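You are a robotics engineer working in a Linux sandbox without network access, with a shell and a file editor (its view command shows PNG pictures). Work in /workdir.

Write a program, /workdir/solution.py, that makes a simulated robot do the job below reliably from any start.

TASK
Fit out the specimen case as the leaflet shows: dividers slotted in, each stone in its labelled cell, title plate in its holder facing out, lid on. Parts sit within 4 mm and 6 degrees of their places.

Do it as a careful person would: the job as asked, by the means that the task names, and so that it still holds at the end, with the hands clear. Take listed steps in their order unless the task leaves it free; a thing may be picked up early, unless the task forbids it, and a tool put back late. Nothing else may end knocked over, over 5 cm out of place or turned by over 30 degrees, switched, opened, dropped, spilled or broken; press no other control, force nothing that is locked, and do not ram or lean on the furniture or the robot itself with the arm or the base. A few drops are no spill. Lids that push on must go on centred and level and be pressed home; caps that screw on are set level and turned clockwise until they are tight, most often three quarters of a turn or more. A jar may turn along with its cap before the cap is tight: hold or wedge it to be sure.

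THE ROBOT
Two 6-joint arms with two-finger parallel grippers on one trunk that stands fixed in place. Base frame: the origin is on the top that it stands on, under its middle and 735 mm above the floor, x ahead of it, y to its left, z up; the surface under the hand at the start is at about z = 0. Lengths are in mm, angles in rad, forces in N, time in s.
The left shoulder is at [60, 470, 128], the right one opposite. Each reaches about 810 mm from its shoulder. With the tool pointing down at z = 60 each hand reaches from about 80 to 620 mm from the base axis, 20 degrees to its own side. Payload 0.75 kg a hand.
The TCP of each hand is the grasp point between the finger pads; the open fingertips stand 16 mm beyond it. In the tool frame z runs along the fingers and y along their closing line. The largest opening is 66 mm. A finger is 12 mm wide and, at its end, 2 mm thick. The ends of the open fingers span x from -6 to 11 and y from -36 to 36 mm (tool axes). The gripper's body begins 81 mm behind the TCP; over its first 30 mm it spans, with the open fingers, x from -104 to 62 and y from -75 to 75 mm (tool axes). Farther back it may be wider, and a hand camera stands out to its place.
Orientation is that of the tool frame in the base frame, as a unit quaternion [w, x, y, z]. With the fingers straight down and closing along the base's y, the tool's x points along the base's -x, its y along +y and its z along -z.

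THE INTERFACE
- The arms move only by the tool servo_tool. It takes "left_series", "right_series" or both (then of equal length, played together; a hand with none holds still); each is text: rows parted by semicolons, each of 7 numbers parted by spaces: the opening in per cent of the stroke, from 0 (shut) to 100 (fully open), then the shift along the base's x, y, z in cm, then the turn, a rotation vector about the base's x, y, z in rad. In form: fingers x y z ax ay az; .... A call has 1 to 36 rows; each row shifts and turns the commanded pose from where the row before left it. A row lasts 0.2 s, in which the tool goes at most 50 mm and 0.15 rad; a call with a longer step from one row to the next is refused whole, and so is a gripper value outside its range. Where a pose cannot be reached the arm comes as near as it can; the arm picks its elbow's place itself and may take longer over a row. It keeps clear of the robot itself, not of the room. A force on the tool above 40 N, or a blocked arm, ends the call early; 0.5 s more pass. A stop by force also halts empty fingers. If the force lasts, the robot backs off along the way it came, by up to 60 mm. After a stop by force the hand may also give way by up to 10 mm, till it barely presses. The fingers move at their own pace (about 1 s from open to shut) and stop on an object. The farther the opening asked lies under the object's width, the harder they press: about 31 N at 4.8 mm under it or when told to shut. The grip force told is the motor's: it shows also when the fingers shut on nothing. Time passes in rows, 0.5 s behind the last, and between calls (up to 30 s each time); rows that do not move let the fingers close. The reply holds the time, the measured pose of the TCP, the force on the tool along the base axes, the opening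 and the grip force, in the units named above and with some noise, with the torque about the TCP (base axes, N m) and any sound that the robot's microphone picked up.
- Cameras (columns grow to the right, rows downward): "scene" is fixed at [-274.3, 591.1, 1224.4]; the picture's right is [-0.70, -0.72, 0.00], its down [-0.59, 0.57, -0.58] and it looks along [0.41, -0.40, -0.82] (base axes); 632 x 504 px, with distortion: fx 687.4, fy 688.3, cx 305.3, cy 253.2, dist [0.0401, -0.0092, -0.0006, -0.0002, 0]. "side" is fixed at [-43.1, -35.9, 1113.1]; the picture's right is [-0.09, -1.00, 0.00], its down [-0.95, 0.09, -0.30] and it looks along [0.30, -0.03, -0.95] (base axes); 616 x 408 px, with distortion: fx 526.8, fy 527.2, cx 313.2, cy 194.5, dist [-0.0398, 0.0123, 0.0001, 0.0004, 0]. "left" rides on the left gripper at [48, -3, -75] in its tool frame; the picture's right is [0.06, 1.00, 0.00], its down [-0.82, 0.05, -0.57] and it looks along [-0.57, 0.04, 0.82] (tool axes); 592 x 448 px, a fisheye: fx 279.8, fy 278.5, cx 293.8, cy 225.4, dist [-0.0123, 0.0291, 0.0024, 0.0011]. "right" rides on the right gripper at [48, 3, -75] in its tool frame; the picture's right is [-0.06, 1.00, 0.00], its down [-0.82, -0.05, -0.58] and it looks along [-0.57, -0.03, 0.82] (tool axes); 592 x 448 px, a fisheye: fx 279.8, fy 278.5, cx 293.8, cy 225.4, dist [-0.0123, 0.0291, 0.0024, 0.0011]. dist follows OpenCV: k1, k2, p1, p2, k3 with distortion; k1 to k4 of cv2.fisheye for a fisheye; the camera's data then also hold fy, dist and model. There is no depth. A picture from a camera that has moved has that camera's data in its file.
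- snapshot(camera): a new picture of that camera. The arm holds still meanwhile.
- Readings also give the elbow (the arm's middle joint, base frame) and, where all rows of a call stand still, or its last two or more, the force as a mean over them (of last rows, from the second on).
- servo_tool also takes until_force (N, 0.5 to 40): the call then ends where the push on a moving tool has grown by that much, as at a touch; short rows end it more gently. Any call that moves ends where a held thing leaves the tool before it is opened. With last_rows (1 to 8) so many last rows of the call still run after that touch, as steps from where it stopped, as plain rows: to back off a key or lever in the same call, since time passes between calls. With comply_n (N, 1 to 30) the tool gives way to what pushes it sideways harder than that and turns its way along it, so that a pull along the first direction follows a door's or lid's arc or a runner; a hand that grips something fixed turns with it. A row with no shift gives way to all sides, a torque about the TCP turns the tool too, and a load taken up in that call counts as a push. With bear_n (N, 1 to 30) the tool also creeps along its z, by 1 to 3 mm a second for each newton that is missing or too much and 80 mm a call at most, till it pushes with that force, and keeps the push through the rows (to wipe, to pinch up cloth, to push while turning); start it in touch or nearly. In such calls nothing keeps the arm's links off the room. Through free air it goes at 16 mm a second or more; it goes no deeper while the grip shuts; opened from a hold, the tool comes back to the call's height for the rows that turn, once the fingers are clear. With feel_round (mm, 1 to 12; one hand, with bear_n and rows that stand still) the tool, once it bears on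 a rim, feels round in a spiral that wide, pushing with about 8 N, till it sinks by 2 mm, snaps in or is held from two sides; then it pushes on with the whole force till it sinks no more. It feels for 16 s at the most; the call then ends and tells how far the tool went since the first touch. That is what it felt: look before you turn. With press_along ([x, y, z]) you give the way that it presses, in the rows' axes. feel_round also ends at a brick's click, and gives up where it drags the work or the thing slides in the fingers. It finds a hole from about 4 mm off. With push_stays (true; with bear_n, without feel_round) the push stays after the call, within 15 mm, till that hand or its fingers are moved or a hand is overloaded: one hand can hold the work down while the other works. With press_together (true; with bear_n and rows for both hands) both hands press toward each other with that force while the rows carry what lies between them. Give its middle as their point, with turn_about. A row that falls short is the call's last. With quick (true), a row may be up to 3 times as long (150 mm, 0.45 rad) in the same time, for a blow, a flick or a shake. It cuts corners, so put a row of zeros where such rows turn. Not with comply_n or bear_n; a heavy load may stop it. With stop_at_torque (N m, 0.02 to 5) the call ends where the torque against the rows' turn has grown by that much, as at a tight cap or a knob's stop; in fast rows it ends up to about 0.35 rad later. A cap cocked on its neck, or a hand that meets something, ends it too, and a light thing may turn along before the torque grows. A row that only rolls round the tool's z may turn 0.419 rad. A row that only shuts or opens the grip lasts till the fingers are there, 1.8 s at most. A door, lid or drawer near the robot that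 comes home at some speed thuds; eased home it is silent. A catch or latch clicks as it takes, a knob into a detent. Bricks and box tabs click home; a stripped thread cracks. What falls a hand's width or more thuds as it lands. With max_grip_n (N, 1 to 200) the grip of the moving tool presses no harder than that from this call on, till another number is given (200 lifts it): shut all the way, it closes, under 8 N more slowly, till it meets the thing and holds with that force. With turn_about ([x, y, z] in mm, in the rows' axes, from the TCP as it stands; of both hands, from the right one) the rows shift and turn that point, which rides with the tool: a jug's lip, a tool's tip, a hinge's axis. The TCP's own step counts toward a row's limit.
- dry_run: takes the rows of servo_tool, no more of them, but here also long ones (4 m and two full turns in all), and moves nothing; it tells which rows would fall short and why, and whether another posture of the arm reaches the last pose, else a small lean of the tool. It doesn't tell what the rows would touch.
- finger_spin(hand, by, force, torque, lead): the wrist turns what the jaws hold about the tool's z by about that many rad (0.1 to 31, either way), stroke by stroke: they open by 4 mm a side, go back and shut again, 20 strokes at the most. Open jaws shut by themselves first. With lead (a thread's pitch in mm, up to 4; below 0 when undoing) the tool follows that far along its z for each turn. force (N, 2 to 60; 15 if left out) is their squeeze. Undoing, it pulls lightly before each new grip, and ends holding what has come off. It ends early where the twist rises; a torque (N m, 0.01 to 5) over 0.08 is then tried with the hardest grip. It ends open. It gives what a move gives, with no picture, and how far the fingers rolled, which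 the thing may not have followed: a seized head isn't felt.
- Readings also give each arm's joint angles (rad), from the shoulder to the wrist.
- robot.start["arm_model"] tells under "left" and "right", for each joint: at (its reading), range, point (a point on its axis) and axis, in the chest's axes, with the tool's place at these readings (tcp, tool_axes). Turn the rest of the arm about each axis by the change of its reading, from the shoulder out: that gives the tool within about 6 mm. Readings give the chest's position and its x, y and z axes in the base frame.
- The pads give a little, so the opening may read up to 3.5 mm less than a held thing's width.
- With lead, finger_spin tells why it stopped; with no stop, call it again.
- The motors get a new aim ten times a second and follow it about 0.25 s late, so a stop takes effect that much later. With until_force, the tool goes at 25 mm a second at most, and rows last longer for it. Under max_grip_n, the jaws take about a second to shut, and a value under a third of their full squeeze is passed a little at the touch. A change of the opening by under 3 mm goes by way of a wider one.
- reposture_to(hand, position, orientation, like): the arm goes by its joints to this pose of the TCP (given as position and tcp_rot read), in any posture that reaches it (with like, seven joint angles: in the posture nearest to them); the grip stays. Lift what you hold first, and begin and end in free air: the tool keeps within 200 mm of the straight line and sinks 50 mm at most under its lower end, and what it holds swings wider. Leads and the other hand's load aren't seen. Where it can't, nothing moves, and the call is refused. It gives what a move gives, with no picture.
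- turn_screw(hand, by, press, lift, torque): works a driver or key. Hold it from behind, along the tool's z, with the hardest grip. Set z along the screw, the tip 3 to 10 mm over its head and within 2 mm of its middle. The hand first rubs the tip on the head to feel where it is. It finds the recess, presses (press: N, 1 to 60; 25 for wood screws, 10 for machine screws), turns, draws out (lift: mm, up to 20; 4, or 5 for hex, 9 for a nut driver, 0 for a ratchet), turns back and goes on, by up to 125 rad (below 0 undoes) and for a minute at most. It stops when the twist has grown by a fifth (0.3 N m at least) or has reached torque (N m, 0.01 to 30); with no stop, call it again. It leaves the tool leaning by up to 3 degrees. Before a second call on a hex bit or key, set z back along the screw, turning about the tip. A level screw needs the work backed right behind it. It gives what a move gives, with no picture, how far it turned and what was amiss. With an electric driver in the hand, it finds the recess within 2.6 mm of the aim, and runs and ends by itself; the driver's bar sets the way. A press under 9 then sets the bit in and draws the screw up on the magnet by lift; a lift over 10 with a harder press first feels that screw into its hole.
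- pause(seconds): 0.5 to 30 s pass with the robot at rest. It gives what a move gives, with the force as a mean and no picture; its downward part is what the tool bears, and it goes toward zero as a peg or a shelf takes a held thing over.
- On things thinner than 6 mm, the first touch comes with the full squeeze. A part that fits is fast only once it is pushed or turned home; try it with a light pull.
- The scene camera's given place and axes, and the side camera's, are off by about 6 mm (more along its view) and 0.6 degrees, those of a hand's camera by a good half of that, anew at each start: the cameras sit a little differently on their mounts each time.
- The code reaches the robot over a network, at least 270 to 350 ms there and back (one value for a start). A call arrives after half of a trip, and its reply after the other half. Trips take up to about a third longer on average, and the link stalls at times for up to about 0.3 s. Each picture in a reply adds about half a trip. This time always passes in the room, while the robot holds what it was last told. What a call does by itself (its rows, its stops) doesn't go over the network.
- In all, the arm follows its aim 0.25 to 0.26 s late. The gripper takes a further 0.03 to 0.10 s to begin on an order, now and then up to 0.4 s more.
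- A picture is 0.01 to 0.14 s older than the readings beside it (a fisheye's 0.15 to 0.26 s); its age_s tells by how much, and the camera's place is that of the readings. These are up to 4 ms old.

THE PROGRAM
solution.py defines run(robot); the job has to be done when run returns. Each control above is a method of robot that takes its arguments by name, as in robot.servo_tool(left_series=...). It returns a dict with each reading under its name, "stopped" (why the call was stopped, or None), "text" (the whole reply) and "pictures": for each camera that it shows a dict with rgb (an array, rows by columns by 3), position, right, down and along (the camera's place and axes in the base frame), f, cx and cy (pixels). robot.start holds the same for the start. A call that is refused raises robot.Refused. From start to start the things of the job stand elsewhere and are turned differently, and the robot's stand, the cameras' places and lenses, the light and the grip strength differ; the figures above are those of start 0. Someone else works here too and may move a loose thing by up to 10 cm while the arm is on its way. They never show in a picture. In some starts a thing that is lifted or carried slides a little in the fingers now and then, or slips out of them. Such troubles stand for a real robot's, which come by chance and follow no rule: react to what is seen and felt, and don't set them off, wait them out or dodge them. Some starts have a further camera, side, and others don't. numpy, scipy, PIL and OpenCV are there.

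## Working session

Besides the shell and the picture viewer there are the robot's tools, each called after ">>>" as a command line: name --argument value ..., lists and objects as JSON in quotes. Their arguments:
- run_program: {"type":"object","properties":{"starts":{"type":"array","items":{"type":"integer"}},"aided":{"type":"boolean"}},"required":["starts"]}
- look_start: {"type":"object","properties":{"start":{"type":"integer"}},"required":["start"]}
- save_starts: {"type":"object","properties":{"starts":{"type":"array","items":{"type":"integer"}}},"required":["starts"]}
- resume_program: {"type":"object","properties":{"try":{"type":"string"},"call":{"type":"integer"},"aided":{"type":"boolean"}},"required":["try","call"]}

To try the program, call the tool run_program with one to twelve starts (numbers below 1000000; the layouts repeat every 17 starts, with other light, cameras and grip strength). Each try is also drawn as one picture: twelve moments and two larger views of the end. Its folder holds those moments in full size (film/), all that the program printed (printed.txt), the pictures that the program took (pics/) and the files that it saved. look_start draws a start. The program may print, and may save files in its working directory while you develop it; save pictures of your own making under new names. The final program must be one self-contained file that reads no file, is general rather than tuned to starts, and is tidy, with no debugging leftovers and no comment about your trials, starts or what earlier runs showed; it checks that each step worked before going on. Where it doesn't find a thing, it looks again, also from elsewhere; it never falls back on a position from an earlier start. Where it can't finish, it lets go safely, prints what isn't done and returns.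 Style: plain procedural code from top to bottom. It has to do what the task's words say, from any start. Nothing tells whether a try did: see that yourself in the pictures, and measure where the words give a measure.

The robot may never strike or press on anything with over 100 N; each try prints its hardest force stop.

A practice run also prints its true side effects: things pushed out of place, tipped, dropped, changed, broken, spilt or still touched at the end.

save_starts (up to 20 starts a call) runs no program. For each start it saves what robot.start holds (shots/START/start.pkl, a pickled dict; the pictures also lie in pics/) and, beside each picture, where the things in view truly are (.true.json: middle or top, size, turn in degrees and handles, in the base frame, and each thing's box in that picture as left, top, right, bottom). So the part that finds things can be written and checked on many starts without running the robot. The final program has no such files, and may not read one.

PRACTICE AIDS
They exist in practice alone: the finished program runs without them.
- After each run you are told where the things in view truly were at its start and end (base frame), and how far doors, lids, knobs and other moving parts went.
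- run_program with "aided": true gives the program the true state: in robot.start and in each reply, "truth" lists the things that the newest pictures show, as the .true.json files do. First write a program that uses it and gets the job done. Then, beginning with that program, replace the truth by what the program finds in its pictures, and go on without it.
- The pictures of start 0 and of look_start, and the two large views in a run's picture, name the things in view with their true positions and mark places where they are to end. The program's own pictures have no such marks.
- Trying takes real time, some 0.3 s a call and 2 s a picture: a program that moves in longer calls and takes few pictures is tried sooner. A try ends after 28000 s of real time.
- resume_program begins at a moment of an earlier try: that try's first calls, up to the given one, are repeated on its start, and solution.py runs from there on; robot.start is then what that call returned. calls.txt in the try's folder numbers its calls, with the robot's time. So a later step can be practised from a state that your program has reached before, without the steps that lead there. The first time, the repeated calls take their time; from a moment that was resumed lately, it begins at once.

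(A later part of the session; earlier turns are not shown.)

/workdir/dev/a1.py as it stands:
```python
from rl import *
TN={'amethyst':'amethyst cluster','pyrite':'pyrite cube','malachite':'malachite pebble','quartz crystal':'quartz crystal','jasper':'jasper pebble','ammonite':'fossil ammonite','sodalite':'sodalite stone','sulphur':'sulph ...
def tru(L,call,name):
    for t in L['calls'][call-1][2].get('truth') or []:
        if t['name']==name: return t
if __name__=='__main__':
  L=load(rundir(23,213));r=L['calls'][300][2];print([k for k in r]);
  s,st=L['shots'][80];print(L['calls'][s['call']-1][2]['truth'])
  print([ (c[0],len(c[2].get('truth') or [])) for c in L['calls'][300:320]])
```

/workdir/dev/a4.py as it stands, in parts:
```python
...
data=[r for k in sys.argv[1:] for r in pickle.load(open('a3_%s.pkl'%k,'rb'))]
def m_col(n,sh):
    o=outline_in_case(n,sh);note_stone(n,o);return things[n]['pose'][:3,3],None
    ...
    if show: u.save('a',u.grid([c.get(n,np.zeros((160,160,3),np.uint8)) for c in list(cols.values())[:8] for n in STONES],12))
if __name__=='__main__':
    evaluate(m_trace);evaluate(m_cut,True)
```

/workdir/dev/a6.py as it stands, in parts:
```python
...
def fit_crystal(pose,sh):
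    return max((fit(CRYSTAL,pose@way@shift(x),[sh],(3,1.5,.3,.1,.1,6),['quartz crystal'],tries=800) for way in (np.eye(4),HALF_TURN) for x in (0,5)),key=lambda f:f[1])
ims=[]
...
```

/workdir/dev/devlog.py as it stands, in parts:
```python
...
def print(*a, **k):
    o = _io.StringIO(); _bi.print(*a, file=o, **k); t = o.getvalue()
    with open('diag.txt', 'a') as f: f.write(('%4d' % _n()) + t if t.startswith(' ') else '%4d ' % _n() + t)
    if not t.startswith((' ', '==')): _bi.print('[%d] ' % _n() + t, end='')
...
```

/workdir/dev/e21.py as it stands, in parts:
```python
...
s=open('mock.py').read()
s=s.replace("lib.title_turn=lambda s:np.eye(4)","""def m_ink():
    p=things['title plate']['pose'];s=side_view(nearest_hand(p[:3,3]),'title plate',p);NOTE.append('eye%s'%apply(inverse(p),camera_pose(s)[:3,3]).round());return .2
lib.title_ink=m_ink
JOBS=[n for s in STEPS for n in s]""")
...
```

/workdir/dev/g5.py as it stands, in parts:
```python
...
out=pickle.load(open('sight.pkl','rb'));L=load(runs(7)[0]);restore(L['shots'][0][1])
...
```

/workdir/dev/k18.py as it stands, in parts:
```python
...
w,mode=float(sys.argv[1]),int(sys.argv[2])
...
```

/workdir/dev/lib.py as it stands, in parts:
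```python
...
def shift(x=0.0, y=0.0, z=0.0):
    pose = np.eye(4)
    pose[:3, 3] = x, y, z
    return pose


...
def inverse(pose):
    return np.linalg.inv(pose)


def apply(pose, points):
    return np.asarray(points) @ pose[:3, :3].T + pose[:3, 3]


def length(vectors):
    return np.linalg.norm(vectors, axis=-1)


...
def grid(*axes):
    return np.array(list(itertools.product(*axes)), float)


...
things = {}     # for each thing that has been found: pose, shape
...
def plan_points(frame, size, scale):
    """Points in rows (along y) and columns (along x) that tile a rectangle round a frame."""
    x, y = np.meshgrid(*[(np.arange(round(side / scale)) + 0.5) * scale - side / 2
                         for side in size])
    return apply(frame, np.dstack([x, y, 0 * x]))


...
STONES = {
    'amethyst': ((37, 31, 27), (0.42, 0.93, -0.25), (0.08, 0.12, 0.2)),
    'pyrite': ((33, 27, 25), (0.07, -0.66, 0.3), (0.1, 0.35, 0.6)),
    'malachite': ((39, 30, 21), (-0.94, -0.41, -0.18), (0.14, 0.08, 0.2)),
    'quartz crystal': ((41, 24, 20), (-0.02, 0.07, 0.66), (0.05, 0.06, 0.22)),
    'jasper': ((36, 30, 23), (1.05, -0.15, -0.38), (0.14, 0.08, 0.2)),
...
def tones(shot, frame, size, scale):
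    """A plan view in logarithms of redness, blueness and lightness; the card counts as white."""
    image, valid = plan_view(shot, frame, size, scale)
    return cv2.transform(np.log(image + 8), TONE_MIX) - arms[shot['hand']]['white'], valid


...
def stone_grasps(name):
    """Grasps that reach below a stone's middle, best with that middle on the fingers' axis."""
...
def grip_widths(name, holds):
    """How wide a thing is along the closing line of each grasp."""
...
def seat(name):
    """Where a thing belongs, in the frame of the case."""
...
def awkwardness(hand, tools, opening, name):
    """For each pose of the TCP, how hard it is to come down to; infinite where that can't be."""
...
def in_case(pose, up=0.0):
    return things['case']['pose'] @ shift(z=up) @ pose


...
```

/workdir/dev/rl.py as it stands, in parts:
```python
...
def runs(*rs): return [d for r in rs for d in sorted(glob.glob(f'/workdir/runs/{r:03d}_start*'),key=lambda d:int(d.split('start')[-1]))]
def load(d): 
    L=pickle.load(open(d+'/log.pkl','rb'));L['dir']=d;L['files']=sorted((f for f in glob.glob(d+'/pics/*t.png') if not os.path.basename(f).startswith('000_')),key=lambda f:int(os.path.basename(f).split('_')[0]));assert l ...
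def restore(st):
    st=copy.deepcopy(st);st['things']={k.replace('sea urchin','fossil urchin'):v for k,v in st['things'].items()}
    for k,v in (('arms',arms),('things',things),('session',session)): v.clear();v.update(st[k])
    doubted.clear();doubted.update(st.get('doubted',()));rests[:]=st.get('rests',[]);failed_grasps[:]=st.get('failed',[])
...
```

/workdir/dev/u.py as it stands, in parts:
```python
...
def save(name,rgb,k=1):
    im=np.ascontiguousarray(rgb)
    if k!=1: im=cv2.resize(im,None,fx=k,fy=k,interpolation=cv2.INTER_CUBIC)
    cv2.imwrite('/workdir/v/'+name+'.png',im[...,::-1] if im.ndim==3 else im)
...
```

View /workdir/v/a.png

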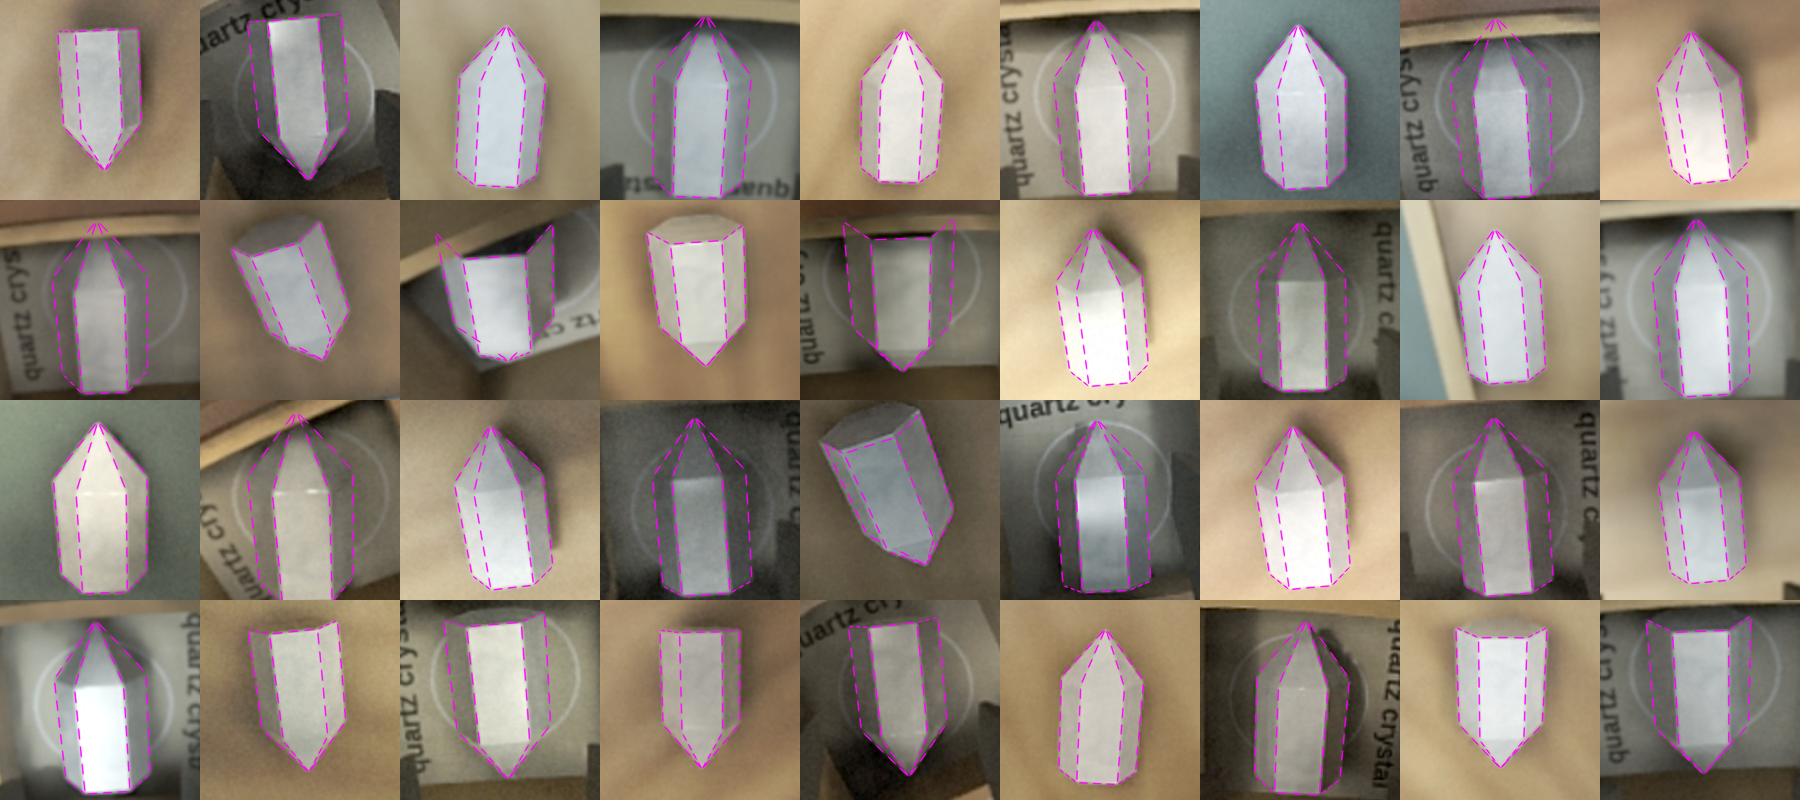

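```bash
cd /workdir/dev; export OMP_NUM_THREADS=1; python a3.py 19 >/dev/null; cat > a7.py <<'E'
from a4 import *
def cut(n,sh,p,inner=6,outer=7,lw=90,it=3,ell=False):
    F=shift(*p)
    P=plan_points(F,(64,64),.5);r=length(P-p)
    view=cv2.GaussianBlur(tones(sh,F,(64,64),.5)[0],(0,0),1.0)
    lab=np.uint8((128+(view-view[r<8].mean(0))*(220,180,lw)).clip(0,255))
    L_,W_,_=STONES[n][0]
    mask=np.select([r<W_/2-inner,r<W_/2,r<L_/2+outer],[cv2.GC_FGD,cv2.GC_PR_FGD,cv2.GC_PR_BGD],cv2.GC_BGD).astype(np.uint8)
    cv2.setRNGSeed(0);cv2.grabCut(lab,mask,None,None,None,it,cv2.GC_INIT_WITH_MASK)
    fg=cv2.morphologyEx(mask&1,cv2.MORPH_OPEN,cv2.getStructuringElement(cv2.MORPH_ELLIPSE,(7,7)))
    return P[fg>0]
def centre(pts,how):
    q=np.float32(pts[:,:2]);c={'circle':cv2.minEnclosingCircle(q)[0],'mean':q.mean(0),'rect':cv2.minAreaRect(q)[0]}
    return np.r_[np.mean([c[k] for k in how.split('+')],0),pts[0,2]]
def ev(tag,**k):
    E={}
    for r in data:
        n=r['name']
        if r['true'] is None or n=='quartz crystal': continue
        restore(r['st']);sh=dict(r['shot']);p,_=m_col(n,sh);pts=cut(n,sh,p,**k)
        for how in ('circle','mean','rect','circle+mean','rect+mean'):
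            E.setdefault(how,[]).append(r['true'][:2]-apply(inverse(things['case']['pose']),centre(pts,how))[:2])
        E.setdefault('col',[]).append(r['true'][:2]-apply(inverse(things['case']['pose']),p)[:2])
    print(tag,k,{h:(round(float(np.sqrt((np.array(e)**2).mean())),2),round(float(length(np.array(e)).max()),1)) for h,e in E.items()})
if __name__=='__main__':
    ev('');ev('',lw=40);ev('',lw=20);ev('',lw=40,inner=3,outer=5);ev('',lw=40,it=1)
E
time python a7.py 23
```

```text
 {} {'circle': (1.28, 4.2), 'mean': (1.12, 5.6), 'rect': (1.15, 4.8), 'circle+mean': (1.13, 4.9), 'rect+mean': (1.1, 5.2), 'col': (1.65, 6.5)}
 {'lw': 40} {'circle': (1.31, 3.9), 'mean': (1.18, 5.9), 'rect': (1.24, 6.8), 'circle+mean': (1.17, 4.9), 'rect+mean': (1.17, 6.4), 'col': (1.65, 6.5)}
 {'lw': 20} {'circle': (1.3, 4.7), 'mean': (1.18, 5.3), 'rect': (1.23, 5.9), 'circle+mean': (1.19, 5.0), 'rect+mean': (1.17, 5.6), 'col': (1.65, 6.5)}
 {'lw': 40, 'inner': 3, 'outer': 5} {'circle': (1.25, 3.7), 'mean': (1.14, 5.1), 'rect': (1.17, 4.3), 'circle+mean': (1.13, 4.2), 'rect+mean': (1.12, 4.7), 'col': (1.65, 6.5)}
 {'lw': 40, 'it': 1} {'circle': (1.36, 3.9), 'mean': (1.25, 5.9), 'rect': (1.31, 6.8), 'circle+mean': (1.25, 4.9), 'rect+mean': (1.24, 6.4), 'col': (1.65, 6.5)}
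real	0m33.826s
user	0m31.967s
sys	0m1.401s
```

```bash
cd /workdir/dev; export OMP_NUM_THREADS=1; cat > a8.py <<'E'
from a4 import *
rng=np.random.default_rng(0);res=[]
for r in data[:96]:
    restore(r['st']);n=r['name'];h=r['shot']['hand']
    a=rng.uniform(0,6.28);off=4.5
    yaw=things[n]['pose'].copy();yaw[:3,3]=0
    things[n]['pose']=shift(off*np.cos(a),off*np.sin(a),0)@shift(*in_case(seat(n))[:3,3])@yaw
    holds,costs=stone_grasps(n);w=grip_widths(n,holds);out=[]
    for extra,lift in ((9,0),(6,0),(6,3),(6,6)):
        best=np.inf
        for op in np.arange(w.min(),w.max()+2,2)+extra:
            ok=(op-w>=extra-.01)&(op-w<extra+2)
            if ok.any(): best=min(best,(costs[ok]+awkwardness(h,shift(z=lift)@things[n]['pose']@holds[ok],op,n)).min())
        out.append(best)
    res.append((n,out))
for n in STONES: 
    A=np.array([o for m,o in res if m==n]);print('%-15s'%n,np.isfinite(A).mean(0),np.median(A,0).round())
E
time python a8.py 23; python - <<'E'
import pickle,numpy as np
R=pickle.load(open('/workdir/dev/a2.pkl','rb'))
for n in dict.fromkeys(r['name'] for r in R): print(n,[(int(round(r['rel'][0][2])),int(round(r['tilt']))) for r in R if r['name']==n])
E
```

```text
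amethyst        [0.   0.12 1.   1.  ] [inf inf  9.  4.]
pyrite          [0.38 0.88 1.   1.  ] [inf  9.  5.  3.]
malachite       [0.25 0.62 0.75 0.88] [inf 26.  5.  4.]
quartz crystal  [0.25 0.62 1.   1.  ] [inf 15.  4.  3.]
jasper          [0.38 0.75 0.88 1.  ] [inf 10.  4.  3.]
ammonite        [0.   0.   0.38 1.  ] [inf inf inf 24.]
sodalite        [0.75 1.   1.   1.  ] [12.  6.  5.  3.]
sulphur         [0.5  0.75 1.   1.  ] [inf  5.  3.  2.]
obsidian        [0.5  0.88 0.88 1.  ] [inf  9.  4.  2.]
rose quartz     [0.38 0.75 0.88 1.  ] [inf  8.  4.  3.]
fossil urchin   [0.12 0.62 0.88 1.  ] [inf 11. 10.  5.]
carnelian       [0.25 0.62 1.   1.  ] [inf 25.  7.  3.]
amethyst [(1, 0), (4, 12), (5, -12), (10, 0), (3, 0), (2, -12), (0, 0), (1, 0)]
pyrite [(9, 12), (6, -24), (3, -13), (1, 0), (0, 0), (0, -24), (0, 0), (5, 0)]
malachite [(0, 0), (0, 0), (2, 0), (11, -24), (12, -12), (5, -24), (7, -24), (0, -12)]
quartz crystal [(6, 12), (0, 0), (2, 0), (0, -12), (6, -12), (12, -36), (5, -24), (5, 12)]
jasper [(1, 0), (9, 0), (2, 24), (0, 0), (1, 0), (2, 0), (1, 0), (2, 1)]
ammonite [(6, 0), (6, 0), (9, 0), (7, 0), (7, 0), (9, 0), (5, 0), (4, 0)]
sodalite [(7, 12), (3, -24), (0, 0), (4, -12), (0, -12), (1, -12), (0, 12), (2, 12)]
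sulphur [(2, 0), (2, -12), (4, 0), (5, -24), (4, 0), (0, 0), (6, 0), (4, 0)]
obsidian [(4, 12), (6, 0), (2, -12), (1, 0), (1, 0), (1, 0), (0, 0), (0, 12)]
rose quartz [(1, 0), (0, 11), (7, -24), (6, -24), (7, -24), (0, 0), (4, -24), (3, -24)]
real	0m12.404s
user	0m11.669s
sys	0m0.609s
```

```bash
cd /workdir/dev; export OMP_NUM_THREADS=1; cat > a9.py <<'E'
from rl import *
import re
for d in runs(16,17,18,19,23):
    if not os.path.exists(d+'/diag.txt'): continue
    lines=open(d+'/diag.txt').read().splitlines();L=None
    for k,l in enumerate(lines):
        if 'slipped' in l and not (d.endswith('127') and 'quartz' in l):
            c=int(l[:4]);L=L or load(d);r=L['calls'][c-1]
            name=l[5:].split(':')[0]
            st=[st for s,st in L['shots'] if s['call']<=c][-1];restore(st)
            nxt=[st2['things'].get(name,{}).get('pose') for s,st2 in L['shots'] if s['call']>c and name not in st2['doubted']]
            inv=inverse(things['case']['pose'])
            print(d[-12:],c,name,'from',apply(inv,things[name]['pose'][:3,3]).round(),'to',apply(inv,nxt[0][:3,3]).round() if nxt else None, [x[0][:5] for x in L['calls'][c-8:c]].count('servo'))
E
python a9.py; sed -n '/^def servo/,/^def motor_aim\|^def follow/p' ../solution.py
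```

```text
016_start101 306 first long divider from [-294.  130.   -6.] to [-293.  129.   -6.] 7
016_start101 837 quartz crystal from [-276.  -51.   -9.] to [-336.  -22.   -9.] 7
016_start101 1202 amethyst from [-215.  -79.   -6.] to [-202.  -43.   -6.] 7
016_start101 1342 malachite from [-217. -245.   -9.] to [-255. -257.   -9.] 7
016_start101 1476 jasper from [-275. -261.   -8.] to [-285. -268.   -8.] 7
016_start101 1539 ammonite from [-291.  -94.  -11.] to [-297.  -99.  -11.] 7
016_start101 1642 sulphur from [-185. -474.   -6.] to [-127. -582.   -6.] 6
016_start101 1837 rose quartz from [ 190. -323.   -7.] to [ 181. -445.   -8.] 8
016_start104 227 pyrite from [ -51. -529.   -7.] to [ -50. -558.   -7.] 6
016_start104 305 jasper from [-233.  -34.   -8.] to None 7
016_start106 209 amethyst from [ 234. -249.   -6.] to [ 231. -262.   -6.] 6
016_start106 253 amethyst from [-247.    9.   -6.] to [-243.   18.   -6.] 7
017_start111 271 malachite from [-189. -338.   -8.] to [-146. -280.    1.] 8
017_start114 249 amethyst from [-220. -490.   -5.] to [-229. -497.   -5.] 6
017_start119 254 pyrite from [  28. -514.   -7.] to [  -2. -500.   -7.] 6
018_start120 310 ammonite from [-254. -222.  -10.] to [-252. -222.  -10.] 6
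018_start122 297 sulphur from [-253. -193.   -7.] to [-244. -195.   -7.] 6
018_start122 378 carnelian from [-471.  101.   -9.] to [-424.   26.   -9.] 6
019_start130 229 pyrite from [-258.  -63.   -7.] to [-202.  -88.   -7.] 8
019_start133 205 amethyst from [ -24. -490.   -7.] to [ -32. -495.   -7.] 7
019_start133 243 amethyst from [-216.  -29.   -7.] to [-236.  -44.   -7.] 7
019_start134 210 amethyst from [  16. -496.   -5.] to [  -8. -501.   -5.] 7
019_start148 399 sulphur from [-137. -403.    5.] to [-132. -401.    5.] 6
023_start214 408 fossil urchin from [ 229. -281.   -9.] to [ 231. -283.   -9.] 7
023_start215 355 sodalite from [ -71. -234.    2.] to [ -74. -235.    2.] 6
def servo(hand, steps):
    """Send rows of shifts and turns (mm, rad). Tells why the arm was stopped, if it was."""
    percent = np.clip(100 * arms[hand]['opening'] / FULL_OPENING, 0, 100)
    rows = []
    for step in steps:
        parts = 1 + int(max(length(step[:3]) / 49, length(step[3:]) / 0.148))
        values = percent, *step[:3] / 10 / parts, *step[3:] / parts
        rows += [' '.join(f'{value:.5f}' for value in values)] * parts
    for first in range(0, len(rows), 36):
        series = {hand + '_series': '; '.join(rows[first:first + 36])}
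        try:
            reply = session['robot'].servo_tool(**series)
        except session['robot'].Refused as refusal:
            raise Trouble(f'a move of the {hand} arm was refused') from refusal
        take_readings(reply)
        if reply['stopped'] or len(steps) > 4:
            arms[hand]['aimed'] = arms[hand]['joints']
        check_grips()
        if reply['stopped']:
            return reply['stopped']
    return None


def follow(hand, path, boost=1.0):
```

```bash
cd /workdir/dev; export OMP_NUM_THREADS=1; ls ../v | head -50; cat > b1.py <<'E'
import glob,cv2,u,numpy as np,os
fs=sorted(glob.glob('/workdir/runs/004_start0/pics/*t.png'))
u.save('a',u.grid([cv2.putText(cv2.resize(cv2.imread(f)[...,::-1],(222,168),interpolation=cv2.INTER_AREA),os.path.basename(f)[:5],(3,15),0,.5,(255,0,255),2) for f in fs],8))
E
python b1.py
```

```text
a.png
b.png
e0.png
e1.png
e2.png
e3.png
left0.png
left1.png
left2.png
s0_left.png
s0_right.png
s0_scene.png
s0_side.png
scene0.png
scene1.png
scene2.png
side0.png
side1.png
side2.png
```

View /workdir/v/a.png

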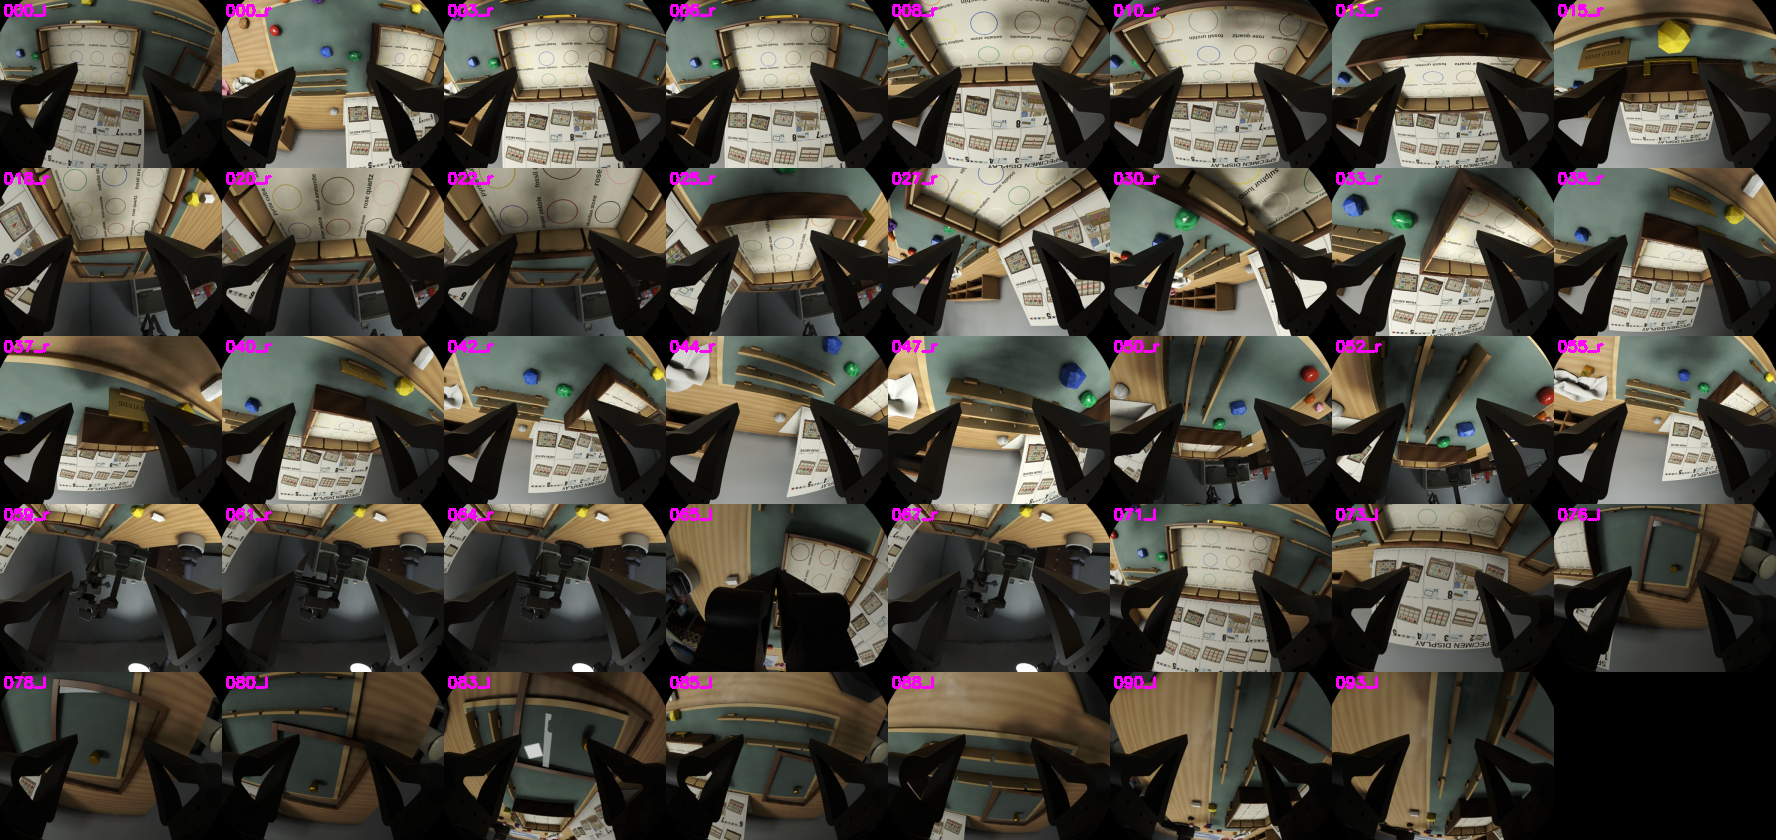

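```bash
cd /workdir; ls; wc -l parts/*.py solution.py
```

```text
__pycache__
dev
parts
parts_012
parts_015
parts_016
parts_017
parts_018
parts_021
pics
runs
shots
solution.py
solution_021.py
start0
v
    96 parts/10_geometry.py
   198 parts/20_arms.py
   188 parts/30_room.py
   163 parts/40_pictures.py
   108 parts/45_shapes.py
   111 parts/50_fit.py
   172 parts/60_calibrate.py
    97 parts/70_search.py
   228 parts/75_stones.py
   208 parts/80_locate.py
   232 parts/85_plan.py
   414 parts/90_steps.py
    38 parts/95_run.py
  2227 solution.py
  4480 total
```

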